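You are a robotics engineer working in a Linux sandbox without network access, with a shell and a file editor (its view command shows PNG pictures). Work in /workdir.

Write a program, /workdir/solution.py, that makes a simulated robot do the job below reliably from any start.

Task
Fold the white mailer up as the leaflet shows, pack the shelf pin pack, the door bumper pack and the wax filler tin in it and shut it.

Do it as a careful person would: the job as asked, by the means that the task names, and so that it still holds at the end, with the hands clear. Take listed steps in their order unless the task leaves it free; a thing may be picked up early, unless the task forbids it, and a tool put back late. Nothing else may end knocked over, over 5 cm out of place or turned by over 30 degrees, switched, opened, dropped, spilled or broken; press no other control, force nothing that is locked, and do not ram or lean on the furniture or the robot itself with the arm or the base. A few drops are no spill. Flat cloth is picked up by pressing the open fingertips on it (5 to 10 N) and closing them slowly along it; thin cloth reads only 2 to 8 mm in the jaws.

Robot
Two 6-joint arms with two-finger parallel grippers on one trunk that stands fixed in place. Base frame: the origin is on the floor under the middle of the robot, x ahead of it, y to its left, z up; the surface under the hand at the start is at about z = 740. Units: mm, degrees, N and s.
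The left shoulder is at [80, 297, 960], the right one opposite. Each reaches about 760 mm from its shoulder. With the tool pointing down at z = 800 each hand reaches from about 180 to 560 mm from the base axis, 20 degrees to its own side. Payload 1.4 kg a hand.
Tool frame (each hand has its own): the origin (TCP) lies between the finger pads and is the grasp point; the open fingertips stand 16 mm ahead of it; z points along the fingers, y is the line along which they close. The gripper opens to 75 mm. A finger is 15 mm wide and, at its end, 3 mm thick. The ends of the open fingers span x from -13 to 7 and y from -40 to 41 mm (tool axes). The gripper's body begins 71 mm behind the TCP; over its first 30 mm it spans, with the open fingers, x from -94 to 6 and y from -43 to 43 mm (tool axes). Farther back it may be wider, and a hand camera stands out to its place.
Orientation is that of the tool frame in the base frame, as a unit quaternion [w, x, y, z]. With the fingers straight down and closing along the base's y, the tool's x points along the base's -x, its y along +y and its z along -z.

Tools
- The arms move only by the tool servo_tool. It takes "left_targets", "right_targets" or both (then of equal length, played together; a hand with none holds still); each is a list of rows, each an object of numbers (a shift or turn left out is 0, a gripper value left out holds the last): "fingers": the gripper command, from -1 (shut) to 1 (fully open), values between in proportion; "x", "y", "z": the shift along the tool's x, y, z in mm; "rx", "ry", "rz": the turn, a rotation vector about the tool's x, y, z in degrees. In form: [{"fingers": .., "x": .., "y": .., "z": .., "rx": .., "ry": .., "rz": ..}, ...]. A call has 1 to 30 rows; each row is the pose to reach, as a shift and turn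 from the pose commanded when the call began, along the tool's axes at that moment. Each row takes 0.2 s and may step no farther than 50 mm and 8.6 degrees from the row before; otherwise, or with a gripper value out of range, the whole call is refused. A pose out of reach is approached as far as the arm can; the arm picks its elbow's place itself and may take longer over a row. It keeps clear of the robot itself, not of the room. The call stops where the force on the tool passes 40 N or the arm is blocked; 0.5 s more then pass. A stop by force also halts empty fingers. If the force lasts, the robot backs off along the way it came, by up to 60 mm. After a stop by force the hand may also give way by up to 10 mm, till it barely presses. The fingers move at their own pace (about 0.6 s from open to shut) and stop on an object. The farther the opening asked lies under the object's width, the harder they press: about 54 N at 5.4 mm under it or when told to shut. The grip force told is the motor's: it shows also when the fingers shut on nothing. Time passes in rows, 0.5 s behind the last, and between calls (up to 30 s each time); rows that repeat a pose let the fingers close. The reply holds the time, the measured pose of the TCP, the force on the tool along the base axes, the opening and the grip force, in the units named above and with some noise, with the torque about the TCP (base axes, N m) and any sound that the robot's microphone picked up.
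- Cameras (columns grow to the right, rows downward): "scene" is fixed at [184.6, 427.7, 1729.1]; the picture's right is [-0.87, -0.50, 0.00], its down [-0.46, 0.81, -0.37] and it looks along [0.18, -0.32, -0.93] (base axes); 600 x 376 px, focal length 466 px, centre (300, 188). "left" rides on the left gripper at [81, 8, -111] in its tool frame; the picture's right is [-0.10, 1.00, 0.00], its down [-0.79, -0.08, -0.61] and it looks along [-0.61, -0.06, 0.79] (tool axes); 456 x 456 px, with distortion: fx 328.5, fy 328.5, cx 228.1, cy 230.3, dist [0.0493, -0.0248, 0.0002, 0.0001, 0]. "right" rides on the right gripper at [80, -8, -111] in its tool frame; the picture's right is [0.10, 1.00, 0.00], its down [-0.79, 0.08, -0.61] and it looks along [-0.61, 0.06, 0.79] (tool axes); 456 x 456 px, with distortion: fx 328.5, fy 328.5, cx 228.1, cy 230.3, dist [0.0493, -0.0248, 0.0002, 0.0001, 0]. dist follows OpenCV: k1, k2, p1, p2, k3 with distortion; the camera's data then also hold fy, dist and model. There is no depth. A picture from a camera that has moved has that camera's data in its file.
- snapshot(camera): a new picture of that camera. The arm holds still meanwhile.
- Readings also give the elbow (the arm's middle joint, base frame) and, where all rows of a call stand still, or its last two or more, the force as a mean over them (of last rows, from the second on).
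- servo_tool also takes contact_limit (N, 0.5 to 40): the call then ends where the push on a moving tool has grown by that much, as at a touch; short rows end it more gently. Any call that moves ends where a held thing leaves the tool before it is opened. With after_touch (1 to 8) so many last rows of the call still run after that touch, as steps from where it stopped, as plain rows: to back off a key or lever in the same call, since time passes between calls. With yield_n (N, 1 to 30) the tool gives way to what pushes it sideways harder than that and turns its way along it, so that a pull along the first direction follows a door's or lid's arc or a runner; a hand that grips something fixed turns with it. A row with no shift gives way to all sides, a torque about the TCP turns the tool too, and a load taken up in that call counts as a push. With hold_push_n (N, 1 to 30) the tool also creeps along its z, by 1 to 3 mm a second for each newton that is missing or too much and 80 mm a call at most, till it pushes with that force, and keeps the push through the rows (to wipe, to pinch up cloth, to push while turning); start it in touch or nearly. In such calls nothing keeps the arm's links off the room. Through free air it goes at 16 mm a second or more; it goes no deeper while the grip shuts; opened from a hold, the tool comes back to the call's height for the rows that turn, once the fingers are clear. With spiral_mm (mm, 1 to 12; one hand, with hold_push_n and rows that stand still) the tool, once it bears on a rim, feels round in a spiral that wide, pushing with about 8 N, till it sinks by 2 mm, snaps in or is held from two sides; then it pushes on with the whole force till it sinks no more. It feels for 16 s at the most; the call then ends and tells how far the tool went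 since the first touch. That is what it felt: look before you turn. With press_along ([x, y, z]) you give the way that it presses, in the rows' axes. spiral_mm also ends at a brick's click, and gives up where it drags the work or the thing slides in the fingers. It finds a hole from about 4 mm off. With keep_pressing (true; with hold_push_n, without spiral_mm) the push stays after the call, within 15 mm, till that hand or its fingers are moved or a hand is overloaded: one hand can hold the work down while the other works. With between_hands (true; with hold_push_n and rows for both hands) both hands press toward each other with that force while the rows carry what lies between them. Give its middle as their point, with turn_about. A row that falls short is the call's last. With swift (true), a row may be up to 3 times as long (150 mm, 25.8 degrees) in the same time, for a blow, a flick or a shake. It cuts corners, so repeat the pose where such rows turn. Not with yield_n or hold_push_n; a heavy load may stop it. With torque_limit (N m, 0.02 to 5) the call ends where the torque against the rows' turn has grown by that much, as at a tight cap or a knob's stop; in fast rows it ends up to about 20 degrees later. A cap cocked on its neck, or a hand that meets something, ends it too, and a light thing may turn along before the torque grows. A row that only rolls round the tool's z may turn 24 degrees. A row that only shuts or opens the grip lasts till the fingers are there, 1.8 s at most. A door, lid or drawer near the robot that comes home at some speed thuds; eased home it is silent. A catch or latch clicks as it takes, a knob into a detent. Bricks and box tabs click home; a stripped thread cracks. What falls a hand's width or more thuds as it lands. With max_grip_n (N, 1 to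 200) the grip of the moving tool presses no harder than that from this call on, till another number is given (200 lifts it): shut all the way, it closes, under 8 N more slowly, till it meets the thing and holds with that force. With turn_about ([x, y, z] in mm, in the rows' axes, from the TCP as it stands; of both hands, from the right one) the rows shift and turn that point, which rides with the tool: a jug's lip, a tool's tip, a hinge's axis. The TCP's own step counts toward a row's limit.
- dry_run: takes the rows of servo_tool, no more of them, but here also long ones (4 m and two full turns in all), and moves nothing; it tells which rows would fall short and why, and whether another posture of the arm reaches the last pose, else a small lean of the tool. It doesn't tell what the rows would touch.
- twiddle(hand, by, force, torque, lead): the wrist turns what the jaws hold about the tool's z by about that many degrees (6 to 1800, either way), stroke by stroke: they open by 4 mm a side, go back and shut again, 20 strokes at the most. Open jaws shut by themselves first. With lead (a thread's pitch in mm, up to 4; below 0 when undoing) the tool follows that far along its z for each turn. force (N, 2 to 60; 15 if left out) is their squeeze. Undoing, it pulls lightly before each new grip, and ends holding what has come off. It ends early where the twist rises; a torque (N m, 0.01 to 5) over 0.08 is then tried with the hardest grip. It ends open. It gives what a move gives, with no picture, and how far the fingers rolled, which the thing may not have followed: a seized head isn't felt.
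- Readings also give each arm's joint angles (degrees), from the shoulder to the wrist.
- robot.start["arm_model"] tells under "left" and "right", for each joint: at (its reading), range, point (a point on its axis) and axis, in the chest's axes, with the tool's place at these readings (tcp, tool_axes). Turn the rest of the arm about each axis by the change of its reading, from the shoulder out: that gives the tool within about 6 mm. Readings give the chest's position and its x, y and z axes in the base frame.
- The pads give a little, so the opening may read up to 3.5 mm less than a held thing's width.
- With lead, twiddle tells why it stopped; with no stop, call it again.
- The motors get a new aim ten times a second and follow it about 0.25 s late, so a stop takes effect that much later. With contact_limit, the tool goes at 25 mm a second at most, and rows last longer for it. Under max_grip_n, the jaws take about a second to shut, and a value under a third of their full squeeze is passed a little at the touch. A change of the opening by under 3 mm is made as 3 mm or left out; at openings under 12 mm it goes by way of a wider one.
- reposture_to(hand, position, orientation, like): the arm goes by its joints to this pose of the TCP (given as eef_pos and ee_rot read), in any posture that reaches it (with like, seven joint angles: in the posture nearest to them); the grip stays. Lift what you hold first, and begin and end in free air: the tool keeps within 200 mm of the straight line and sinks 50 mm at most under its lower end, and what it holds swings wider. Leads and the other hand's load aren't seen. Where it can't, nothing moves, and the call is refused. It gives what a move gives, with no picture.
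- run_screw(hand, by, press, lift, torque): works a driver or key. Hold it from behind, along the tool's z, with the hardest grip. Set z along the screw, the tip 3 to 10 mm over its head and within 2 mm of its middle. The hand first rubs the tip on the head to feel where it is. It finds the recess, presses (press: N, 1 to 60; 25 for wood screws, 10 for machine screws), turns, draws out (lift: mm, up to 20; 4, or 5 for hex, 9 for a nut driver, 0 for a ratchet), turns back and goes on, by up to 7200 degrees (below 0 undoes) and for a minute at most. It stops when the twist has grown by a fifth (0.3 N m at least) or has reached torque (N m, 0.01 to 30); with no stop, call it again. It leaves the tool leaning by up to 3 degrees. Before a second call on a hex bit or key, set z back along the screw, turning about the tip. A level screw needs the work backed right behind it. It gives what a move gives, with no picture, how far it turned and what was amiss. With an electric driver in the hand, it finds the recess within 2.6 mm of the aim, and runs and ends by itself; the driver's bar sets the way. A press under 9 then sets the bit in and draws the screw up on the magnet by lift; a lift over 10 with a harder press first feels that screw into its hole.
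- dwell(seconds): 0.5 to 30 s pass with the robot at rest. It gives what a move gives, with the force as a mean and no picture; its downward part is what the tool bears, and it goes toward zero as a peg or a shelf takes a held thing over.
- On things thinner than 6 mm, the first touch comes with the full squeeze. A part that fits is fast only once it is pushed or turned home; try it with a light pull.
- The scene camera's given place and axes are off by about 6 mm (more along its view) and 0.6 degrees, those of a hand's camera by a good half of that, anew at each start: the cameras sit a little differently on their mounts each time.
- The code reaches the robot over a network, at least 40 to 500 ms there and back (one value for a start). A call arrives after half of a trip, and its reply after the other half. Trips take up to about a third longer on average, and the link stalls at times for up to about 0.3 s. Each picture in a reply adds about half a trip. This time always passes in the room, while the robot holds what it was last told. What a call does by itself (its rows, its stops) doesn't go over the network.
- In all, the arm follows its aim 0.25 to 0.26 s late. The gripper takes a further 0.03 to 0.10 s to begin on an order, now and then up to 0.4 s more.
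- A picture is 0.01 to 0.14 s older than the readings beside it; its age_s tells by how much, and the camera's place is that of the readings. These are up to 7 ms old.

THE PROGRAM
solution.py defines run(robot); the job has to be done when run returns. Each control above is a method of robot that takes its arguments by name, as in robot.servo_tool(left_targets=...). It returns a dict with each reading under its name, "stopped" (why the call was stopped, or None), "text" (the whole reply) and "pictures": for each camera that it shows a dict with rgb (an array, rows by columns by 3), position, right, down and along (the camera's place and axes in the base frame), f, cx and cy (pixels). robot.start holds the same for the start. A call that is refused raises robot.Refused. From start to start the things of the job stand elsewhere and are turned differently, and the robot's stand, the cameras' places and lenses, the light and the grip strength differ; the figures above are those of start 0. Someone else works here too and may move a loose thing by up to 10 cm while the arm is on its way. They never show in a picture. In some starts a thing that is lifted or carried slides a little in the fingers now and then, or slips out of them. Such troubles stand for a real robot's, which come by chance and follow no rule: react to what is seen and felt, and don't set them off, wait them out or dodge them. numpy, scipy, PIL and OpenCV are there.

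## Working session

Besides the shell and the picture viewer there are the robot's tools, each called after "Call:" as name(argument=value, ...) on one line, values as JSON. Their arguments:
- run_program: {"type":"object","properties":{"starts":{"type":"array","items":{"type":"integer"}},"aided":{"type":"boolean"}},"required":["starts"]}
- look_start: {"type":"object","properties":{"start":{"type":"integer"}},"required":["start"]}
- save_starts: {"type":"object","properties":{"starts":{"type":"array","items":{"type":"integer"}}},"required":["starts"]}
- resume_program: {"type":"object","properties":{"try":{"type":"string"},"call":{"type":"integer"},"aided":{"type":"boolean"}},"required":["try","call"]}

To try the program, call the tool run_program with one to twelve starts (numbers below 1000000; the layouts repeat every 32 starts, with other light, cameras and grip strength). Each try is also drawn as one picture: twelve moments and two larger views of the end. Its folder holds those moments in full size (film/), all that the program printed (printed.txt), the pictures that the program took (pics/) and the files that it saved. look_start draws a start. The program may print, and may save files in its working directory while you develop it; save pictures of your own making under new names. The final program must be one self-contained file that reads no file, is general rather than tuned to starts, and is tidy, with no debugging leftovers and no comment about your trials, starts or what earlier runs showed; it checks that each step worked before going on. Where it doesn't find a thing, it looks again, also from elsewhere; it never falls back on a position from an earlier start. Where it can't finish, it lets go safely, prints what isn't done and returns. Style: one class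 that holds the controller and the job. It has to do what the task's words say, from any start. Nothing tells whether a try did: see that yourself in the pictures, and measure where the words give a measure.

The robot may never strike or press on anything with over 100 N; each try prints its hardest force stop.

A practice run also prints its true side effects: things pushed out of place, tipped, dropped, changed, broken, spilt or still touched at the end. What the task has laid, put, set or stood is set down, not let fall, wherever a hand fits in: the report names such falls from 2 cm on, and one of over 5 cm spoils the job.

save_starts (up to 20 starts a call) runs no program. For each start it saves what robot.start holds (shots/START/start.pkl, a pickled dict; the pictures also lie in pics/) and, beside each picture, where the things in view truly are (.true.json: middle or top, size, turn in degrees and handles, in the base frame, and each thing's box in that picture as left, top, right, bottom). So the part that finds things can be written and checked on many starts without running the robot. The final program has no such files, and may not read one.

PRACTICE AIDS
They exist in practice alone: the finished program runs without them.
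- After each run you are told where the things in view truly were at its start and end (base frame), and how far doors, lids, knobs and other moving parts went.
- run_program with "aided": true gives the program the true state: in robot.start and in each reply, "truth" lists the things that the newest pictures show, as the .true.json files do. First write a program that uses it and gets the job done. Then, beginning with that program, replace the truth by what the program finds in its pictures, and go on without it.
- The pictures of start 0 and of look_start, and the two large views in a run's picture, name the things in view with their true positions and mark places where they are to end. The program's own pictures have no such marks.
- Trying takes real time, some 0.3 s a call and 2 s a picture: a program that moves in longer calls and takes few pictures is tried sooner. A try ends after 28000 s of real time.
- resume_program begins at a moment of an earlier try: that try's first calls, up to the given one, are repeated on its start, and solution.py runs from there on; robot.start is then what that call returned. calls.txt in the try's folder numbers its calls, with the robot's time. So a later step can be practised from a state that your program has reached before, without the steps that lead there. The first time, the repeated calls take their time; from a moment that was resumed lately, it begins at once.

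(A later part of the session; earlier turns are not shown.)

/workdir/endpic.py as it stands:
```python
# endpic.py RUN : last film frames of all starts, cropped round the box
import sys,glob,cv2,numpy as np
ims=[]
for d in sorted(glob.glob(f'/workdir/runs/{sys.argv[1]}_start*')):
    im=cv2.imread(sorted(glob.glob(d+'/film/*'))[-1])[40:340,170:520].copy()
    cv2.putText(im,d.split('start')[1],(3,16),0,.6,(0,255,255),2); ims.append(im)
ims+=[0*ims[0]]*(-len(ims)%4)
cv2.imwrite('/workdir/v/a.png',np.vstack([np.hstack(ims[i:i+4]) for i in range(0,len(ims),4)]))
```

```bash
cd /workdir; ls runs | tail -30; ls runs/069_start1014 | head; sed -n 570,600p runs/069_start1014/calls.txt | cut -c1-260; ls ex; cat mk.py
```

```text
067_start214
067_start215
067_start216
067_start217
067_start229
067_start230
068_start217
068_start218
068_start219
068_start220
068_start221
068_start222
068_start223
068_start224
068_start225
068_start226
068_start227
068_start228
069_start1012
069_start1013
069_start1014
069_start1015
069_start1016
069_start1017
069_start1018
069_start1019
069_start1020
069_start1021
069_start1022
069_start1023
calls.txt
film
film.png
pics
printed.txt
solution.py
570 1110.7 s servo_tool
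571 1114.8 s servo_tool
572 1122.5 s dwell
573 1124.6 s servo_tool
574 1126.0 s servo_tool
575 1127.0 s servo_tool
576 1127.2 s snapshot
577 1127.6 s snapshot
578 1128.0 s snapshot
579 1131.1 s servo_tool
580 1134.1 s servo_tool
581 1135.2 s servo_tool
582 1136.2 s servo_tool
583 1138.3 s servo_tool
584 1139.3 s servo_tool
585 1140.3 s servo_tool
586 1143.1 s servo_tool
587 1147.5 s servo_tool
588 1149.9 s servo_tool
589 1151.1 s servo_tool
590 1152.5 s servo_tool
591 1153.9 s servo_tool
592 1155.0 s servo_tool
593 1156.0 s servo_tool
594 1156.9 s servo_tool
595 1158.5 s servo_tool
596 1162.8 s servo_tool
597 1165.4 s servo_tool
598 1166.8 s servo_tool
599 1168.2 s servo_tool
600 1169.4 s servo_tool
cal.py
chaos.py
e1.py
e10.py
e11.py
e12.py
e13.py
e14.py
e15.py
e16.py
e17.py
e18.py
e2.py
e3.py
e4.py
e5.py
e6.py
e7.py
e8.py
e9.py
inj.py
inj2.py
p1.py
pos.py
simlid.py
stale.py
x1.py
x2.py
# mk.py [first [until [try [statename]]]] [-v]: build dev solution.py ; -v = no fixing by truth
import sys,glob,pickle,os
a=[x for x in sys.argv[1:] if x[:1]!='-']+['']*4
src=''.join(open(f).read() for f in sorted(glob.glob('src/[a-f]_*.py')))
if '-f' in sys.argv:
    import re
    src=re.sub(r'^ *self\.(note\(|report\(|troubled\().*\n','',src,flags=re.M).replace('''Refused) as trouble:
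                if tries''','''Refused):
                if tries''')
    open('solution.py','w').write(src); sys.exit()
st=None
if a[2]:
    d=glob.glob(f'runs/{a[2]}*')[0]; st=pickle.load(open(d+'/states.pkl','rb'))[a[3] or a[0]]; print('resume',os.path.basename(d),'call',pickle.loads(st)['n'])
open('solution.py','w').write(src+f'\nSTATE={st!r}\nFIRST={a[0]!r}\nUNTIL={a[1]!r}\nFIX=False\n'+open('src/dev.py').read()+''.join(open(f'ex/{x[2:]}.py').read() for x in sys.argv if x[:2]=='-x'))
```

```bash
cd /workdir; python3 mk.py
```

```text
(no output)
```

Call:
run_program(starts=[1014,246,278,231,232,233,234,235,236,237,238,239], aided=true)

```text
start 1014: the program ran to its end; ended at 1310 s after 661 calls; force stops 0; side effects: none; picture: runs/070_start1014/film.png
truly, at the start (base frame, mm): white mailer middle [391.0, 195.0, 741.0], turned -118.0 degrees; shelf pin pack middle [437.0, -78.0, 749.0], turned 46.0 degrees; white mailer inside top [394.0, 193.0, 743.0], turned -118.0 degrees; door bumper pack middle [349.0, -131.0, 748.0], turned 93.0 degrees; wax filler tin middle [672.0, -63.0, 749.0], turned 55.0 degrees; spin cap middle [320.0, -511.0, 755.0], turned 0.0 degrees; spin cap middle [320.0, -445.0, 755.0], turned 0.0 degrees; blue square tile middle [335.0, -350.0, 745.0], turned -90.0 degrees; white mailer right front ear middle [254.0, 135.0, 741.0], turned to -0.0 degrees (shut 90.0, open 0.0); yellow square tile middle [413.0, -350.0, 745.0], turned -90.0 degrees; setting board middle [505.0, -545.0, 766.0], turned -90.0 degrees; white mailer front wall middle [308.0, 239.0, 741.0], turned to 0.0 degrees (shut 90.0, open 0.0); white mailer right outer wall middle [332.0, 84.0, 741.0], turned to 0.0 degrees (shut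 90.0, open 0.0); white mailer right wall top middle [315.0, 52.0, 741.0], turned to 0.0 degrees (shut 90.0, open 0.0); yellow square tile middle [491.0, -350.0, 745.0], turned -90.0 degrees; white mailer right inner wall middle [298.0, 21.0, 741.0], turned to 0.0 degrees (shut 90.0, open 0.0)
truly, at the end (base frame, mm): spin cap middle [320.0, -511.0, 755.0], turned 0.0 degrees; spin cap middle [320.0, -445.0, 755.0], turned 0.0 degrees; blue square tile middle [335.0, -350.0, 745.0], turned -90.0 degrees; yellow square tile middle [413.0, -350.0, 745.0], turned -90.0 degrees; teal oblong tile middle [345.0, -735.0, 745.0], turned 0.0 degrees; setting board middle [505.0, -545.0, 766.0], turned -90.0 degrees; yellow square tile middle [491.0, -350.0, 745.0], turned -90.0 degrees; black liner middle [450.0, -280.0, 747.0], turned 0.0 degrees; white oblong tile middle [345.0, -813.0, 745.0], turned 0.0 degrees; black liner middle [450.0, -235.0, 747.0], turned 0.0 degrees; white oblong tile middle [473.0, -735.0, 745.0], turned 0.0 degrees
truly, parts that move: white mailer right front ear turns from 90 (shut) to 0 (open) degrees: -0 at the start, -36.9 to 153.2 on the way, 89.6 at the end; white mailer front wall turns from 90 (shut) to 0 (open) degrees: 0 at the start, 0 to 150.6 on the way, 89.3 at the end; white mailer right outer wall turns from 90 (shut) to 0 (open) degrees: 0 at the start, -4.4 to 90.4 on the way, 89.6 at the end; white mailer right wall top turns from 90 (shut) to 0 (open) degrees: 0 at the start, -0.4 to 85.1 on the way, 82.1 at the end; white mailer right inner wall turns from 90 (shut) to 0 (open) degrees: 0 at the start, 0 to 137.9 on the way, 97.2 at the end; white mailer left front ear turns from 90 (shut) to 0 (open) degrees: -0 at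 the start, -36.9 to 153.6 on the way, 89.6 at the end; white mailer left outer wall turns from 90 (shut) to 0 (open) degrees: 0 at the start, -0.1 to 90.4 on the way, 89.6 at the end; white mailer left wall top turns from 90 (shut) to 0 (open) degrees: 0 at the start, -0.4 to 84 on the way, 81 at the end

start 246: the program ran to its end; ended at 1156 s after 587 calls; force stops 0; side effects: none; picture: runs/070_start246/film.png
truly, at the start (base frame, mm): white mailer middle [391.0, 195.0, 741.0], turned -118.0 degrees; shelf pin pack middle [437.0, -78.0, 749.0], turned 46.0 degrees; white mailer inside top [394.0, 193.0, 743.0], turned -118.0 degrees; door bumper pack middle [349.0, -131.0, 748.0], turned 93.0 degrees; wax filler tin middle [672.0, -63.0, 749.0], turned 55.0 degrees; white mailer front wall middle [308.0, 239.0, 741.0], turned to 0.0 degrees (shut 90.0, open 0.0); white mailer right front ear middle [254.0, 135.0, 741.0], turned to -0.0 degrees (shut 90.0, open 0.0); white mailer left front ear middle [365.0, 342.0, 741.0], turned to -0.0 degrees (shut 90.0, open 0.0); white mailer right outer wall middle [332.0, 84.0, 741.0], turned to 0.0 degrees (shut 90.0, open 0.0); white mailer left outer wall middle [450.0, 306.0, 741.0], turned to 0.0 degrees (shut 90.0, open 0.0); white mailer back wall middle [474.0, 150.0, 741.0], turned to -0.0 degrees (shut 90.0, open 0.0); white mailer right wall top middle [315.0, 52.0, 741.0], turned to 0.0 degrees (shut 90.0, open 0.0); white mailer left wall top middle [467.0, 337.0, 741.0], turned to 0.0 degrees (shut 90.0, open 0.0); white mailer right back ear middle [417.0, 47.0, 741.0], turned to 0.0 degrees (shut 90.0, open 0.0); white mailer right inner wall middle [298.0, 21.0, 741.0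], turned to 0.0 degrees (shut 90.0, open 0.0); white mailer left back ear middle [528.0, 255.0, 741.0], turned to 0.0 degrees (shut 90.0, open 0.0)
truly, at the end (base frame, mm): spin cap middle [320.0, -511.0, 755.0], turned 0.0 degrees; spin cap middle [320.0, -445.0, 755.0], turned 0.0 degrees; blue square tile middle [335.0, -350.0, 745.0], turned -90.0 degrees; yellow square tile middle [413.0, -350.0, 745.0], turned -90.0 degrees; teal oblong tile middle [345.0, -735.0, 745.0], turned 0.0 degrees; setting board middle [505.0, -545.0, 766.0], turned -90.0 degrees; yellow square tile middle [491.0, -350.0, 745.0], turned -90.0 degrees; black liner middle [450.0, -280.0, 747.0], turned 0.0 degrees; white oblong tile middle [345.0, -813.0, 745.0], turned 0.0 degrees; black liner middle [450.0, -235.0, 747.0], turned 0.0 degrees; white oblong tile middle [473.0, -735.0, 745.0], turned 0.0 degrees
truly, parts that move: white mailer front wall turns from 90 (shut) to 0 (open) degrees: 0 at the start, 0 to 150.5 on the way, 89.3 at the end; white mailer right front ear turns from 90 (shut) to 0 (open) degrees: -0 at the start, -36.7 to 153.1 on the way, 89.6 at the end; white mailer left front ear turns from 90 (shut) to 0 (open) degrees: -0 at the start, -36.7 to 153.5 on the way, 89.6 at the end; white mailer right outer wall turns from 90 (shut) to 0 (open) degrees: 0 at the start, -3.3 to 90.4 on the way, 89.7 at the end; white mailer left outer wall turns from 90 (shut) to 0 (open) degrees: 0 at the start, -0.1 to 90.4 on the way, 89.7 at the end; white mailer back wall turns from 90 (shut) to 0 (open) degrees: -0 at the start, -0.4 to 91.2 on the way, 91.2 at the end; white mailer right wall top turns from 90 (shut) to 0 (open) degrees: 0 at the start, -0.3 to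 80.1 on the way, 77.4 at the end; white mailer left wall top turns from 90 (shut) to 0 (open) degrees: 0 at the start, -0.3 to 82.9 on the way, 79.4 at the end

start 278: the program ran to its end; ended at 1092 s after 603 calls; force stops 0; side effects: none; picture: runs/070_start278/film.png
truly, at the start (base frame, mm): white mailer middle [391.0, 195.0, 741.0], turned -118.0 degrees; shelf pin pack middle [437.0, -78.0, 749.0], turned 46.0 degrees; white mailer inside top [394.0, 193.0, 743.0], turned -118.0 degrees; door bumper pack middle [349.0, -131.0, 748.0], turned 93.0 degrees; wax filler tin middle [672.0, -63.0, 749.0], turned 55.0 degrees; white mailer front wall middle [308.0, 239.0, 741.0], turned to 0.0 degrees (shut 90.0, open 0.0); white mailer left outer wall middle [450.0, 306.0, 741.0], turned to 0.0 degrees (shut 90.0, open 0.0); white mailer left front ear middle [365.0, 342.0, 741.0], turned to -0.0 degrees (shut 90.0, open 0.0); white mailer right inner wall middle [298.0, 21.0, 741.0], turned to 0.0 degrees (shut 90.0, open 0.0); white mailer left wall top middle [467.0, 337.0, 741.0], turned to 0.0 degrees (shut 90.0, open 0.0); white mailer back wall middle [474.0, 150.0, 741.0], turned to -0.0 degrees (shut 90.0, open 0.0); white mailer left back ear middle [528.0, 255.0, 741.0], turned to 0.0 degrees (shut 90.0, open 0.0); white mailer right wall top middle [315.0, 52.0, 741.0], turned to 0.0 degrees (shut 90.0, open 0.0); white mailer left inner wall middle [484.0, 369.0, 741.0], turned to 0.0 degrees (shut 90.0, open 0.0); white mailer right outer wall middle [332.0, 84.0, 741.0], turned to 0.0 degrees (shut 90.0, open 0.0); white mailer right back ear middle [417.0, 47.0, 741.0], turned to 0.0 degrees (shut 90.0, open 0.0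)
truly, at the end (base frame, mm): spin cap middle [320.0, -511.0, 755.0], turned 0.0 degrees; spin cap middle [320.0, -445.0, 755.0], turned 0.0 degrees; blue square tile middle [335.0, -350.0, 745.0], turned -90.0 degrees; yellow square tile middle [413.0, -350.0, 745.0], turned -90.0 degrees; teal oblong tile middle [345.0, -735.0, 745.0], turned 0.0 degrees; setting board middle [505.0, -545.0, 766.0], turned -90.0 degrees; yellow square tile middle [491.0, -350.0, 745.0], turned -90.0 degrees; black liner middle [450.0, -280.0, 747.0], turned 0.0 degrees; white oblong tile middle [345.0, -813.0, 745.0], turned 0.0 degrees; black liner middle [450.0, -235.0, 747.0], turned 0.0 degrees; white oblong tile middle [473.0, -735.0, 745.0], turned 0.0 degrees
truly, parts that move: white mailer front wall turns from 90 (shut) to 0 (open) degrees: 0 at the start, 0 to 151.8 on the way, 89.3 at the end; white mailer left outer wall turns from 90 (shut) to 0 (open) degrees: 0 at the start, -0.1 to 90.4 on the way, 89.6 at the end; white mailer left front ear turns from 90 (shut) to 0 (open) degrees: -0 at the start, -41.5 to 153.6 on the way, 89.5 at the end; white mailer right inner wall turns from 90 (shut) to 0 (open) degrees: 0 at the start, 0 to 138.9 on the way, 101.1 at the end; white mailer left wall top turns from 90 (shut) to 0 (open) degrees: 0 at the start, -0.4 to 84.8 on the way, 82 at the end; white mailer back wall turns from 90 (shut) to 0 (open) degrees: -0 at the start, -0.4 to 91.2 on the way, 91.2 at the end; white mailer left back ear turns from 90 (shut) to 0 (open) degrees: 0 at the start, 0 to 153.5 on the way, 89.5 at the end; white mailer right wall top turns from 90 (shut) to 0 (open) degrees: 0 at the start, -0.4 to 80.5 on the way, 78.1 at the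 end

start 231: the program ran to its end; ended at 1151 s after 589 calls; force stops 0; side effects: none; picture: runs/070_start231/film.png
truly, at the start (base frame, mm): white mailer middle [521.0, 139.0, 741.0], turned 40.0 degrees; shelf pin pack middle [424.0, -130.0, 749.0], turned 85.0 degrees; white mailer inside top [518.0, 142.0, 743.0], turned 40.0 degrees; door bumper pack middle [589.0, -86.0, 748.0], turned -136.0 degrees; wax filler tin middle [267.0, -66.0, 749.0], turned 30.0 degrees; white mailer left back ear middle [371.0, 135.0, 741.0], turned to 0.0 degrees (shut 90.0, open 0.0); white mailer left lid wing middle [319.0, 215.0, 741.0], turned to 0.0 degrees (shut 90.0, open 0.0); spin cap middle [320.0, -461.0, 755.0], turned 0.0 degrees; white mailer left wall top middle [396.0, 36.0, 741.0], turned to 0.0 degrees (shut 90.0, open 0.0); spin cap middle [320.0, -395.0, 755.0], turned 0.0 degrees; white mailer left outer wall middle [423.0, 58.0, 741.0], turned to 0.0 degrees (shut 90.0, open 0.0); white mailer left inner wall middle [369.0, 13.0, 741.0], turned to 0.0 degrees (shut 90.0, open 0.0); white mailer back wall middle [461.0, 211.0, 741.0], turned to -0.0 degrees (shut 90.0, open 0.0); white mailer lid middle [402.0, 282.0, 741.0], turned to -0.0 degrees (shut 90.0, open 0.0); blue square tile middle [335.0, -300.0, 745.0], turned -90.0 degrees; white mailer tuck flap middle [345.0, 351.0, 741.0], turned to -0.0 degrees (shut 90.0, open 0.0)
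truly, at the end (base frame, mm): spin cap middle [320.0, -461.0, 755.0], turned 0.0 degrees; spin cap middle [320.0, -395.0, 755.0], turned 0.0 degrees; teal oblong tile middle [345.0, -685.0, 745.0], turned 0.0 degrees; blue square tile middle [335.0, -300.0, 745.0], turned -90.0 degrees; yellow square tile middle [413.0, -300.0, 745.0], turned -90.0 degrees; setting board middle [505.0, -495.0, 766.0], turned -90.0 degrees; white oblong tile middle [345.0, -763.0, 745.0], turned 0.0 degrees; yellow square tile middle [491.0, -300.0, 745.0], turned -90.0 degrees; black liner middle [450.0, -230.0, 747.0], turned 0.0 degrees
truly, parts that move: white mailer left back ear turns from 90 (shut) to 0 (open) degrees: 0 at the start, 0 to 153.5 on the way, 89.6 at the end; white mailer left lid wing turns from 90 (shut) to 0 (open) degrees: 0 at the start, -1.6 to 150.3 on the way, 89.2 at the end; white mailer left wall top turns from 90 (shut) to 0 (open) degrees: 0 at the start, -0.2 to 82.2 on the way, 78.6 at the end; white mailer left outer wall turns from 90 (shut) to 0 (open) degrees: 0 at the start, -0.1 to 90.4 on the way, 89.7 at the end; white mailer left inner wall turns from 90 (shut) to 0 (open) degrees: 0 at the start, 0 to 136.9 on the way, 100.6 at the end; white mailer back wall turns from 90 (shut) to 0 (open) degrees: -0 at the start, -0.4 to 91.2 on the way, 91.2 at the end; white mailer lid turns from 90 (shut) to 0 (open) degrees: -0 at the start, -5.6 to 91.1 on the way, 91 at the end; white mailer tuck flap turns from 90 (shut) to 0 (open) degrees: -0 at the start, -17.3 to 126.3 on the way, 88.6 at the end

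start 232: the program ran to its end; ended at 1091 s after 582 calls; force stops 0; side effects: none; picture: runs/070_start232/film.png
truly, at the start (base frame, mm): white mailer middle [546.0, 96.0, 741.0], turned 24.0 degrees; shelf pin pack middle [578.0, -115.0, 749.0], turned 97.0 degrees; white mailer inside top [544.0, 100.0, 743.0], turned 24.0 degrees; door bumper pack middle [357.0, -129.0, 748.0], turned -51.0 degrees; wax filler tin middle [366.0, -211.0, 749.0], turned -95.0 degrees; black liner middle [500.0, -285.0, 747.0], turned 0.0 degrees; black liner middle [500.0, -330.0, 747.0], turned 0.0 degrees; white mailer left inner wall middle [365.0, 17.0, 741.0], turned to 0.0 degrees (shut 90.0, open 0.0); blue square tile middle [385.0, -400.0, 745.0], turned -90.0 degrees; white mailer left front ear middle [475.0, -36.0, 741.0], turned to -0.0 degrees (shut 90.0, open 0.0); white mailer left wall top middle [398.0, 31.0, 741.0], turned to 0.0 degrees (shut 90.0, open 0.0); white mailer left back ear middle [401.0, 134.0, 741.0], turned to 0.0 degrees (shut 90.0, open 0.0); yellow square tile middle [463.0, -400.0, 745.0], turned -90.0 degrees; white mailer left outer wall middle [431.0, 46.0, 741.0], turned to 0.0 degrees (shut 90.0, open 0.0); white mailer left lid wing middle [374.0, 225.0, 741.0], turned to 0.0 degrees (shut 90.0, open 0.0); yellow square tile middle [541.0, -400.0, 745.0], turned -90.0 degrees
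truly, at the end (base frame, mm): spin cap middle [370.0, -495.0, 755.0], turned 0.0 degrees; spin cap middle [370.0, -561.0, 755.0], turned 0.0 degrees; blue square tile middle [385.0, -400.0, 745.0], turned -90.0 degrees; yellow square tile middle [463.0, -400.0, 745.0], turned -90.0 degrees; black liner middle [500.0, -330.0, 747.0], turned 0.0 degrees; teal oblong tile middle [395.0, -785.0, 745.0], turned 0.0 degrees; yellow square tile middle [541.0, -400.0, 745.0], turned -90.0 degrees; black liner middle [500.0, -285.0, 747.0], turned 0.0 degrees; setting board middle [555.0, -595.0, 766.0], turned -90.0 degrees
truly, parts that move: white mailer left inner wall turns from 90 (shut) to 0 (open) degrees: 0 at the start, 0 to 138.8 on the way, 101.7 at the end; white mailer left front ear turns from 90 (shut) to 0 (open) degrees: -0 at the start, -37.7 to 153.3 on the way, 89.6 at the end; white mailer left wall top turns from 90 (shut) to 0 (open) degrees: 0 at the start, -0.4 to 80.5 on the way, 77.5 at the end; white mailer left back ear turns from 90 (shut) to 0 (open) degrees: 0 at the start, 0 to 153.6 on the way, 89.6 at the end; white mailer left outer wall turns from 90 (shut) to 0 (open) degrees: 0 at the start, -0.2 to 90.5 on the way, 89.7 at the end; white mailer left lid wing turns from 90 (shut) to 0 (open) degrees: 0 at the start, -0.1 to 149.4 on the way, 89.1 at the end; white mailer tuck flap turns from 90 (shut) to 0 (open) degrees: -0 at the start, -14.6 to 128.1 on the way, 88.5 at the end; white mailer lid turns from 90 (shut) to 0 (open) degrees: -0 at the start, -4.8 to 91.1 on the way, 91.1 at the end

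start 233: the program ran to its end; ended at 1071 s after 600 calls; force stops 0; side effects: none; picture: runs/070_start233/film.png
truly, at the start (base frame, mm): white mailer middle [476.0, 113.0, 741.0], turned -71.0 degrees; shelf pin pack middle [548.0, -201.0, 749.0], turned -153.0 degrees; white mailer inside top [480.0, 115.0, 743.0], turned -71.0 degrees; door bumper pack middle [669.0, -42.0, 748.0], turned -179.0 degrees; wax filler tin middle [645.0, -194.0, 749.0], turned -119.0 degrees; white mailer front wall middle [387.0, 83.0, 741.0], turned to 0.0 degrees (shut 90.0, open 0.0); white mailer left front ear middle [350.0, 194.0, 741.0], turned to -0.0 degrees (shut 90.0, open 0.0); white mailer left outer wall middle [435.0, 233.0, 741.0], turned to 0.0 degrees (shut 90.0, open 0.0); white mailer right front ear middle [426.0, -28.0, 741.0], turned to -0.0 degrees (shut 90.0, open 0.0); white mailer left wall top middle [423.0, 267.0, 741.0], turned to 0.0 degrees (shut 90.0, open 0.0); white mailer left inner wall middle [412.0, 300.0, 741.0], turned to 0.0 degrees (shut 90.0, open 0.0); black liner middle [550.0, -285.0, 747.0], turned 0.0 degrees; blue square tile middle [435.0, -400.0, 745.0], turned -90.0 degrees; white mailer right inner wall middle [540.0, -73.0, 741.0], turned to 0.0 degrees (shut 90.0, open 0.0); white mailer right outer wall middle [517.0, -6.0, 741.0], turned to 0.0 degrees (shut 90.0, open 0.0); white mailer right wall top middle [528.0, -40.0, 741.0], turned to 0.0 degrees (shut 90.0, open 0.0)
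truly, at the end (base frame, mm): spin cap middle [420.0, -495.0, 755.0], turned 0.0 degrees; spin cap middle [420.0, -561.0, 755.0], turned 0.0 degrees; blue square tile middle [435.0, -400.0, 745.0], turned -90.0 degrees; yellow square tile middle [513.0, -400.0, 745.0], turned -90.0 degrees
truly, parts that move: white mailer front wall turns from 90 (shut) to 0 (open) degrees: 0 at the start, 0 to 151.1 on the way, 89.2 at the end; white mailer left front ear turns from 90 (shut) to 0 (open) degrees: -0 at the start, -39.1 to 153.6 on the way, 89.6 at the end; white mailer left outer wall turns from 90 (shut) to 0 (open) degrees: 0 at the start, -2.1 to 90.5 on the way, 89.6 at the end; white mailer right front ear turns from 90 (shut) to 0 (open) degrees: -0 at the start, -39.1 to 152.9 on the way, 89.6 at the end; white mailer left wall top turns from 90 (shut) to 0 (open) degrees: 0 at the start, -0.4 to 84.2 on the way, 80.9 at the end; white mailer left inner wall turns from 90 (shut) to 0 (open) degrees: 0 at the start, 0 to 138.9 on the way, 98.4 at the end; white mailer right inner wall turns from 90 (shut) to 0 (open) degrees: 0 at the start, 0 to 139.6 on the way, 100.6 at the end; white mailer right outer wall turns from 90 (shut) to 0 (open) degrees: 0 at the start, -2.1 to 90.4 on the way, 89.7 at the end

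start 234: the program ran to its end; ended at 1145 s after 662 calls; force stops 2, the hardest at 40 N; side effects: none; picture: runs/070_start234/film.png
truly, at the start (base frame, mm): white mailer middle [398.0, 58.0, 741.0], turned -95.0 degrees; shelf pin pack middle [619.0, -182.0, 749.0], turned 78.0 degrees; white mailer inside top [402.0, 58.0, 743.0], turned -95.0 degrees; door bumper pack middle [500.0, -169.0, 748.0], turned 114.0 degrees; wax filler tin middle [375.0, -257.0, 749.0], turned -29.0 degrees; white mailer front wall middle [305.0, 67.0, 741.0], turned to 0.0 degrees (shut 90.0, open 0.0); white mailer left front ear middle [317.0, 184.0, 741.0], turned to -0.0 degrees (shut 90.0, open 0.0); white mailer right front ear middle [295.0, -50.0, 741.0], turned to -0.0 degrees (shut 90.0, open 0.0); white mailer left outer wall middle [410.0, 184.0, 741.0], turned to 0.0 degrees (shut 90.0, open 0.0); white mailer right outer wall middle [387.0, -67.0, 741.0], turned to 0.0 degrees (shut 90.0, open 0.0); white mailer left wall top middle [413.0, 219.0, 741.0], turned to 0.0 degrees (shut 90.0, open 0.0); white mailer back wall middle [492.0, 50.0, 741.0], turned to -0.0 degrees (shut 90.0, open 0.0); white mailer right wall top middle [384.0, -103.0, 741.0], turned to 0.0 degrees (shut 90.0, open 0.0); white mailer right inner wall middle [380.0, -138.0, 741.0], turned to 0.0 degrees (shut 90.0, open 0.0); white mailer left inner wall middle [416.0, 254.0, 741.0], turned to 0.0 degrees (shut 90.0, open 0.0); white mailer left back ear middle [501.0, 167.0, 741.0], turned to 0.0 degrees (shut 90.0, open 0.0)
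truly, at the end (base frame, mm): spin cap middle [370.0, -545.0, 755.0], turned 0.0 degrees; blue square tile middle [385.0, -450.0, 745.0], turned -90.0 degrees; spin cap middle [370.0, -611.0, 755.0], turned 0.0 degrees; yellow square tile middle [463.0, -450.0, 745.0], turned -90.0 degrees; black liner middle [500.0, -380.0, 747.0], turned 0.0 degrees; black liner middle [500.0, -335.0, 747.0], turned 0.0 degrees; yellow square tile middle [541.0, -450.0, 745.0], turned -90.0 degrees; setting board middle [555.0, -645.0, 766.0], turned -90.0 degrees; teal oblong tile middle [395.0, -835.0, 745.0], turned 0.0 degrees
truly, parts that move: white mailer front wall turns from 90 (shut) to 0 (open) degrees: 0 at the start, 0 to 152.5 on the way, 89.3 at the end; white mailer left front ear turns from 90 (shut) to 0 (open) degrees: -0 at the start, -44.3 to 153.3 on the way, 89.6 at the end; white mailer right front ear turns from 90 (shut) to 0 (open) degrees: -0 at the start, -44.3 to 152.7 on the way, 89.5 at the end; white mailer left outer wall turns from 90 (shut) to 0 (open) degrees: 0 at the start, -0.1 to 90.4 on the way, 89.7 at the end; white mailer right outer wall turns from 90 (shut) to 0 (open) degrees: 0 at the start, -2.8 to 90.5 on the way, 89.6 at the end; white mailer left wall top turns from 90 (shut) to 0 (open) degrees: 0 at the start, -0.4 to 80.6 on the way, 77.6 at the end; white mailer back wall turns from 90 (shut) to 0 (open) degrees: -0 at the start, -0.4 to 91.6 on the way, 91.2 at the end; white mailer right wall top turns from 90 (shut) to 0 (open) degrees: 0 at the start, -0.3 to 86.5 on the way, 83.7 at the end

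start 235: the program ran to its end; ended at 1013 s after 570 calls; force stops 0; side effects: none; picture: runs/070_start235/film.png
truly, at the start (base frame, mm): white mailer middle [381.0, 138.0, 741.0], turned -106.0 degrees; shelf pin pack middle [522.0, -171.0, 749.0], turned 137.0 degrees; white mailer inside top [385.0, 137.0, 743.0], turned -106.0 degrees; door bumper pack middle [425.0, -126.0, 748.0], turned 149.0 degrees; wax filler tin middle [296.0, -186.0, 749.0], turned -93.0 degrees; black liner middle [400.0, -285.0, 747.0], turned 0.0 degrees; white mailer right inner wall middle [328.0, -52.0, 741.0], turned to 0.0 degrees (shut 90.0, open 0.0); white mailer front wall middle [291.0, 163.0, 741.0], turned to 0.0 degrees (shut 90.0, open 0.0); white mailer right wall top middle [337.0, -18.0, 741.0], turned to 0.0 degrees (shut 90.0, open 0.0); black liner middle [400.0, -330.0, 747.0], turned 0.0 degrees; white mailer right front ear middle [260.0, 50.0, 741.0], turned to -0.0 degrees (shut 90.0, open 0.0); white mailer right outer wall middle [347.0, 17.0, 741.0], turned to 0.0 degrees (shut 90.0, open 0.0); white mailer left front ear middle [323.0, 276.0, 741.0], turned to -0.0 degrees (shut 90.0, open 0.0); white mailer right back ear middle [439.0, 0.0, 741.0], turned to 0.0 degrees (shut 90.0, open 0.0); white mailer left outer wall middle [415.0, 260.0, 741.0], turned to 0.0 degrees (shut 90.0, open 0.0); white mailer back wall middle [472.0, 113.0, 741.0], turned to -0.0 degrees (shut 90.0, open 0.0)
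truly, at the end (base frame, mm): spin cap middle [270.0, -495.0, 755.0], turned 0.0 degrees; spin cap middle [270.0, -561.0, 755.0], turned 0.0 degrees; blue square tile middle [285.0, -400.0, 745.0], turned -90.0 degrees; yellow square tile middle [363.0, -400.0, 745.0], turned -90.0 degrees; black liner middle [400.0, -330.0, 747.0], turned 0.0 degrees; yellow square tile middle [441.0, -400.0, 745.0], turned -90.0 degrees; setting board middle [455.0, -595.0, 766.0], turned -90.0 degrees; black liner middle [400.0, -285.0, 747.0], turned 0.0 degrees; teal oblong tile middle [295.0, -785.0, 745.0], turned 0.0 degrees; blue square tile middle [519.0, -400.0, 745.0], turned -90.0 degrees; white oblong tile middle [423.0, -785.0, 745.0], turned 0.0 degrees; white oblong tile middle [295.0, -863.0, 745.0], turned 0.0 degrees
truly, parts that move: white mailer right inner wall turns from 90 (shut) to 0 (open) degrees: 0 at the start, 0 to 137.7 on the way, 100.7 at the end; white mailer front wall turns from 90 (shut) to 0 (open) degrees: 0 at the start, 0 to 150.6 on the way, 89.3 at the end; white mailer right wall top turns from 90 (shut) to 0 (open) degrees: 0 at the start, -0.2 to 81.9 on the way, 78.6 at the end; white mailer right front ear turns from 90 (shut) to 0 (open) degrees: -0 at the start, -36.3 to 153.4 on the way, 89.6 at the end; white mailer right outer wall turns from 90 (shut) to 0 (open) degrees: 0 at the start, -1.9 to 90.4 on the way, 89.7 at the end; white mailer left front ear turns from 90 (shut) to 0 (open) degrees: -0 at the start, -36.3 to 153.5 on the way, 89.6 at the end; white mailer right back ear turns from 90 (shut) to 0 (open) degrees: 0 at the start, 0 to 154.1 on the way, 89.6 at the end; white mailer left outer wall turns from 90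 (shut) to 0 (open) degrees: 0 at the start, -0.1 to 90.5 on the way, 89.7 at the end

start 236: the program ran to its end; ended at 1176 s after 608 calls; force stops 0; side effects: none; picture: runs/070_start236/film.png
truly, at the start (base frame, mm): white mailer middle [421.0, 178.0, 741.0], turned -62.0 degrees; shelf pin pack middle [484.0, -104.0, 749.0], turned -35.0 degrees; white mailer inside top [425.0, 180.0, 743.0], turned -62.0 degrees; door bumper pack middle [611.0, -32.0, 748.0], turned 179.0 degrees; wax filler tin middle [359.0, -113.0, 749.0], turned 134.0 degrees; black liner middle [450.0, -185.0, 747.0], turned 0.0 degrees; white mailer front wall middle [339.0, 134.0, 741.0], turned to 0.0 degrees (shut 90.0, open 0.0); black liner middle [450.0, -230.0, 747.0], turned 0.0 degrees; white mailer right front ear middle [395.0, 31.0, 741.0], turned to -0.0 degrees (shut 90.0, open 0.0); white mailer left front ear middle [284.0, 238.0, 741.0], turned to -0.0 degrees (shut 90.0, open 0.0); blue square tile middle [335.0, -300.0, 745.0], turned -90.0 degrees; yellow square tile middle [413.0, -300.0, 745.0], turned -90.0 degrees; white mailer left outer wall middle [362.0, 289.0, 741.0], turned to 0.0 degrees (shut 90.0, open 0.0); white mailer left wall top middle [345.0, 321.0, 741.0], turned to 0.0 degrees (shut 90.0, open 0.0); white mailer right inner wall middle [514.0, 4.0, 741.0], turned to 0.0 degrees (shut 90.0, open 0.0); white mailer right wall top middle [498.0, 35.0, 741.0], turned to 0.0 degrees (shut 90.0, open 0.0)
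truly, at the end (base frame, mm): spin cap middle [320.0, -461.0, 755.0], turned 0.0 degrees; spin cap middle [320.0, -395.0, 755.0], turned 0.0 degrees; blue square tile middle [335.0, -300.0, 745.0], turned -90.0 degrees; teal oblong tile middle [345.0, -685.0, 745.0], turned 0.0 degrees; yellow square tile middle [413.0, -300.0, 745.0], turned -90.0 degrees; setting board middle [505.0, -495.0, 766.0], turned -90.0 degrees; white oblong tile middle [345.0, -763.0, 745.0], turned 0.0 degrees; yellow square tile middle [491.0, -300.0, 745.0], turned -90.0 degrees; black liner middle [450.0, -230.0, 747.0], turned 0.0 degrees
truly, parts that move: white mailer front wall turns from 90 (shut) to 0 (open) degrees: 0 at the start, 0 to 152.2 on the way, 89.3 at the end; white mailer right front ear turns from 90 (shut) to 0 (open) degrees: -0 at the start, -43.4 to 153.1 on the way, 89.6 at the end; white mailer left front ear turns from 90 (shut) to 0 (open) degrees: -0 at the start, -43.4 to 153.7 on the way, 89.6 at the end; white mailer left outer wall turns from 90 (shut) to 0 (open) degrees: 0 at the start, -0.1 to 90.4 on the way, 89.7 at the end; white mailer left wall top turns from 90 (shut) to 0 (open) degrees: 0 at the start, -0.3 to 82 on the way, 79.1 at the end; white mailer right inner wall turns from 90 (shut) to 0 (open) degrees: 0 at the start, 0 to 138.7 on the way, 101 at the end; white mailer right wall top turns from 90 (shut) to 0 (open) degrees: 0 at the start, -0.3 to 80.5 on the way, 78.3 at the end; white mailer left inner wall turns from 90 (shut) to 0 (open) degrees: 0 at the start, 0 to 137.9 on the way, 100.2 at the end

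start 237: the program ran to its end; ended at 1110 s after 624 calls; force stops 1, the hardest at 40 N; side effects: none; picture: runs/070_start237/film.png
truly, at the start (base frame, mm): white mailer middle [445.0, 102.0, 741.0], turned -90.0 degrees; shelf pin pack middle [454.0, -191.0, 749.0], turned 59.0 degrees; white mailer inside top [449.0, 102.0, 743.0], turned -90.0 degrees; door bumper pack middle [672.0, -137.0, 748.0], turned 171.0 degrees; wax filler tin middle [756.0, -98.0, 749.0], turned 145.0 degrees; spin cap middle [420.0, -561.0, 755.0], turned 0.0 degrees; spin cap middle [420.0, -495.0, 755.0], turned 0.0 degrees; blue square tile middle [435.0, -400.0, 745.0], turned -90.0 degrees; white mailer front wall middle [352.0, 102.0, 741.0], turned to 0.0 degrees (shut 90.0, open 0.0); white mailer right front ear middle [353.0, -16.0, 741.0], turned to -0.0 degrees (shut 90.0, open 0.0); yellow square tile middle [513.0, -400.0, 745.0], turned -90.0 degrees; white mailer left front ear middle [352.0, 219.0, 741.0], turned to -0.0 degrees (shut 90.0, open 0.0); white mailer right outer wall middle [446.0, -24.0, 741.0], turned to 0.0 degrees (shut 90.0, open 0.0); teal oblong tile middle [445.0, -785.0, 745.0], turned 0.0 degrees; white mailer right wall top middle [446.0, -60.0, 741.0], turned to 0.0 degrees (shut 90.0, open 0.0); setting board middle [605.0, -595.0, 766.0], turned -90.0 degrees
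truly, at the end (base frame, mm): spin cap middle [420.0, -495.0, 755.0], turned 0.0 degrees; spin cap middle [420.0, -561.0, 755.0], turned 0.0 degrees; blue square tile middle [435.0, -400.0, 745.0], turned -90.0 degrees; yellow square tile middle [513.0, -400.0, 745.0], turned -90.0 degrees; teal oblong tile middle [445.0, -785.0, 745.0], turned 0.0 degrees; black liner middle [550.0, -330.0, 747.0], turned 0.0 degrees
truly, parts that move: white mailer front wall turns from 90 (shut) to 0 (open) degrees: 0 at the start, -0.1 to 151 on the way, 89.3 at the end; white mailer right front ear turns from 90 (shut) to 0 (open) degrees: -0 at the start, -38.6 to 153.6 on the way, 89.6 at the end; white mailer left front ear turns from 90 (shut) to 0 (open) degrees: -0 at the start, -38.6 to 153.7 on the way, 89.5 at the end; white mailer right outer wall turns from 90 (shut) to 0 (open) degrees: 0 at the start, -4.4 to 90.4 on the way, 89.7 at the end; white mailer right wall top turns from 90 (shut) to 0 (open) degrees: 0 at the start, -0.3 to 80.6 on the way, 77.7 at the end; white mailer left inner wall turns from 90 (shut) to 0 (open) degrees: 0 at the start, 0 to 136.6 on the way, 97.2 at the end; white mailer left wall top turns from 90 (shut) to 0 (open) degrees: 0 at the start, -0.3 to 85.3 on the way, 82.1 at the end; white mailer left outer wall turns from 90 (shut) to 0 (open) degrees: 0 at the start, -2.2 to 90.5 on the way, 89.6 at the end

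start 238: the program ran to its end; ended at 1105 s after 605 calls; force stops 0; side effects: none; picture: runs/070_start238/film.png
truly, at the start (base frame, mm): white mailer middle [416.0, 202.0, 741.0], turned -109.0 degrees; shelf pin pack middle [367.0, -90.0, 749.0], turned -3.0 degrees; white mailer inside top [420.0, 201.0, 743.0], turned -109.0 degrees; door bumper pack middle [626.0, -73.0, 748.0], turned 71.0 degrees; wax filler tin middle [469.0, -40.0, 749.0], turned 20.0 degrees; white mailer right front ear middle [291.0, 121.0, 741.0], turned to -0.0 degrees (shut 90.0, open 0.0); white mailer front wall middle [328.0, 233.0, 741.0], turned to 0.0 degrees (shut 90.0, open 0.0); white mailer right outer wall middle [376.0, 83.0, 741.0], turned to 0.0 degrees (shut 90.0, open 0.0); white mailer right inner wall middle [353.0, 16.0, 741.0], turned to 0.0 degrees (shut 90.0, open 0.0); black liner middle [450.0, -185.0, 747.0], turned 0.0 degrees; white mailer right wall top middle [364.0, 49.0, 741.0], turned to 0.0 degrees (shut 90.0, open 0.0); black liner middle [450.0, -230.0, 747.0], turned 0.0 degrees; blue square tile middle [335.0, -300.0, 745.0], turned -90.0 degrees; yellow square tile middle [413.0, -300.0, 745.0], turned -90.0 degrees; white mailer left front ear middle [367.0, 343.0, 741.0], turned to -0.0 degrees (shut 90.0, open 0.0); white mailer right back ear middle [466.0, 61.0, 741.0], turned to 0.0 degrees (shut 90.0, open 0.0)
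truly, at the end (base frame, mm): spin cap middle [320.0, -461.0, 755.0], turned 0.0 degrees; spin cap middle [320.0, -395.0, 755.0], turned 0.0 degrees; blue square tile middle [335.0, -300.0, 745.0], turned -90.0 degrees; teal oblong tile middle [345.0, -685.0, 745.0], turned 0.0 degrees; yellow square tile middle [413.0, -300.0, 745.0], turned -90.0 degrees; white oblong tile middle [345.0, -763.0, 745.0], turned 0.0 degrees; setting board middle [505.0, -495.0, 766.0], turned -90.0 degrees; white oblong tile middle [473.0, -685.0, 745.0], turned 0.0 degrees; yellow square tile middle [491.0, -300.0, 745.0], turned -90.0 degrees; black liner middle [450.0, -230.0, 747.0], turned 0.0 degrees
truly, parts that move: white mailer right front ear turns from 90 (shut) to 0 (open) degrees: -0 at the start, -39.2 to 152.8 on the way, 89.6 at the end; white mailer front wall turns from 90 (shut) to 0 (open) degrees: 0 at the start, 0 to 151.1 on the way, 89.3 at the end; white mailer right outer wall turns from 90 (shut) to 0 (open) degrees: 0 at the start, -1.6 to 90.4 on the way, 89.7 at the end; white mailer right inner wall turns from 90 (shut) to 0 (open) degrees: 0 at the start, 0 to 139.5 on the way, 101.7 at the end; white mailer right wall top turns from 90 (shut) to 0 (open) degrees: 0 at the start, -0.1 to 80.4 on the way, 77.5 at the end; white mailer left front ear turns from 90 (shut) to 0 (open) degrees: -0 at the start, -39.2 to 153.3 on the way, 89.6 at the end; white mailer right back ear turns from 90 (shut) to 0 (open) degrees: 0 at the start, 0 to 154.8 on the way, 89.6 at the end; white mailer left outer wall turns from 90 (shut) to 0 (open) degrees: 0 at the start, -0.1 to 90.4 on the way, 89.7 at the end

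start 239: the program ran to its end; ended at 1097 s after 585 calls; force stops 0; side effects: none; picture: runs/070_start239/film.png
truly, at the start (base frame, mm): white mailer middle [466.0, 229.0, 741.0], turned -132.0 degrees; shelf pin pack middle [570.0, -86.0, 749.0], turned -107.0 degrees; white mailer inside top [469.0, 226.0, 743.0], turned -132.0 degrees; door bumper pack middle [680.0, -159.0, 748.0], turned -131.0 degrees; wax filler tin middle [383.0, -91.0, 749.0], turned 31.0 degrees; white mailer right front ear middle [319.0, 202.0, 741.0], turned to -0.0 degrees (shut 90.0, open 0.0); spin cap middle [370.0, -461.0, 755.0], turned 0.0 degrees; spin cap middle [370.0, -395.0, 755.0], turned 0.0 degrees; white mailer front wall middle [396.0, 291.0, 741.0], turned to 0.0 degrees (shut 90.0, open 0.0); white mailer right outer wall middle [382.0, 134.0, 741.0], turned to 0.0 degrees (shut 90.0, open 0.0); white mailer right wall top middle [358.0, 107.0, 741.0], turned to 0.0 degrees (shut 90.0, open 0.0); white mailer right inner wall middle [335.0, 81.0, 741.0], turned to 0.0 degrees (shut 90.0, open 0.0); blue square tile middle [385.0, -300.0, 745.0], turned -90.0 degrees; white mailer right back ear middle [457.0, 79.0, 741.0], turned to 0.0 degrees (shut 90.0, open 0.0); white mailer back wall middle [536.0, 166.0, 741.0], turned to -0.0 degrees (shut 90.0, open 0.0); white mailer left front ear middle [474.0, 378.0, 741.0], turned to -0.0 degrees (shut 90.0, open 0.0)
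truly, at the end (base frame, mm): spin cap middle [370.0, -461.0, 755.0], turned 0.0 degrees; spin cap middle [370.0, -395.0, 755.0], turned 0.0 degrees; blue square tile middle [385.0, -300.0, 745.0], turned -90.0 degrees; teal oblong tile middle [395.0, -685.0, 745.0], turned 0.0 degrees; yellow square tile middle [463.0, -300.0, 745.0], turned -90.0 degrees; white oblong tile middle [395.0, -763.0, 745.0], turned 0.0 degrees; setting board middle [555.0, -495.0, 766.0], turned -90.0 degrees; white oblong tile middle [523.0, -685.0, 745.0], turned 0.0 degrees
truly, parts that move: white mailer right front ear turns from 90 (shut) to 0 (open) degrees: -0 at the start, -34.4 to 153.4 on the way, 89.6 at the end; white mailer front wall turns from 90 (shut) to 0 (open) degrees: 0 at the start, 0 to 150 on the way, 89.2 at the end; white mailer right outer wall turns from 90 (shut) to 0 (open) degrees: 0 at the start, -1.1 to 90.5 on the way, 89.7 at the end; white mailer right wall top turns from 90 (shut) to 0 (open) degrees: 0 at the start, -0.3 to 81.2 on the way, 78.7 at the end; white mailer right inner wall turns from 90 (shut) to 0 (open) degrees: 0 at the start, 0 to 138.4 on the way, 100.5 at the end; white mailer right back ear turns from 90 (shut) to 0 (open) degrees: 0 at the start, 0 to 153.9 on the way, 89.6 at the end; white mailer back wall turns from 90 (shut) to 0 (open) degrees: -0 at the start, -0.4 to 91.2 on the way, 91.1 at the end; white mailer left front ear turns from 90 (shut) to 0 (open) degrees: -0 at the start, -34.4 to 153.3 on the way, 89.5 at the end
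```

```bash
cd /workdir; cat res.sh; ./res.sh 070 | cut -c1-220; python3 endpic.py 070
```

```text
#!/bin/bash
for d in /workdir/runs/$1_start*; do f=$d/log.txt; echo "#${d##*start} end=$(grep -c '== end' $f) $(grep -E 'TROUBLE|!! stopped' $f | grep -v 'left the tool' | cut -c1-130 | tr '\n' '|')"; done
#1014 end=1 
#231 end=1 
#232 end=1   [62] !! stopped in row 7 (right hand): the arm was blocked (hand on something  |  [74] !! stopped in row 5 (right hand): the arm was blocked (hand on something  |
#233 end=1 
#234 end=1   [49] !! stopped in row 9 (right hand): the force on the tool passed its limit  |  [105] !! stopped in row 3 (left hand): the force on the tool passed its limit a |  [105] TROUBLE stopped in row 3 (left hand)
#235 end=1 
#236 end=1 
#237 end=1   [64] !! stopped in row 9 (right hand): the force on the tool passed its limit  |
#238 end=1 
#239 end=1 
#246 end=1 
#278 end=1 
```

```bash
cd /workdir; sed -n '/== tuck/,$p' runs/070_start1014/log.txt | cut -c1-200
```

```text
== tuck [622] t=1223
[626] look step_tuck 0.75 
[628] gripped l [5 66 220] e[5 0 -4] F[-1 -2 1] g2.2/36
[629] over l [5 49 192] e[5 -4 0] F[0 -2 3] g2.2/36 back:88 lid:-5 tuck:82
[636] look step_tuck 0.61 e[ 2.4  1.9 -0.9] tuck=42(-0~2)  B(379,34,-93,0) back:91 lid:1 tuck:42
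== lid [637] t=1256
[642] (10, np.float64(49.60726692664858), np.float64(-22.032792491679206), 14) l [5 34 213] e[5 4 7] F[1 3 1] g40.2/0 lid:7 tuck:48
[643] (18, 140, 36) l [5 26 163] e[5 3 15] F[0 -1 5] g25.9/1 lid:11 tuck:128
[644] (36, 132, 36) l [6 2 144] e[6 5 12] F[0 2 3] g31.8/4 lid:26
[647] (62, 128, 36) l [7 -29 106] e[7 -3 8] F[1 1 2] g31.8/3 lid:56
[648] (74, 112, 36) l [6 -43 76] e[6 -8 -2] F[0 0 3] g40.6/2 B(378,36,-93,0) lid:76 tuck:105
[650] closed in l [-3 -37 73] e[0 -12 -8] F[-1 -3 2] g40.3/0 B(387,40,-94,0) lid:78 tuck:99
[651] released l [-8 -42 81] e[-5 -5 -5] F[-1 -2 0] g59.0/0
[652] down l [-8 -43 68] e[-4 -3 -3] F[0 -1 3] g59.0/0 front:89 lid:90 tuck:90
[654] pressed l [-10 -43 65] e[-6 -2 -6] F[0 -2 16] g58.9/0
[659] look step_lid 0.84 
== end [661] t=1310
```

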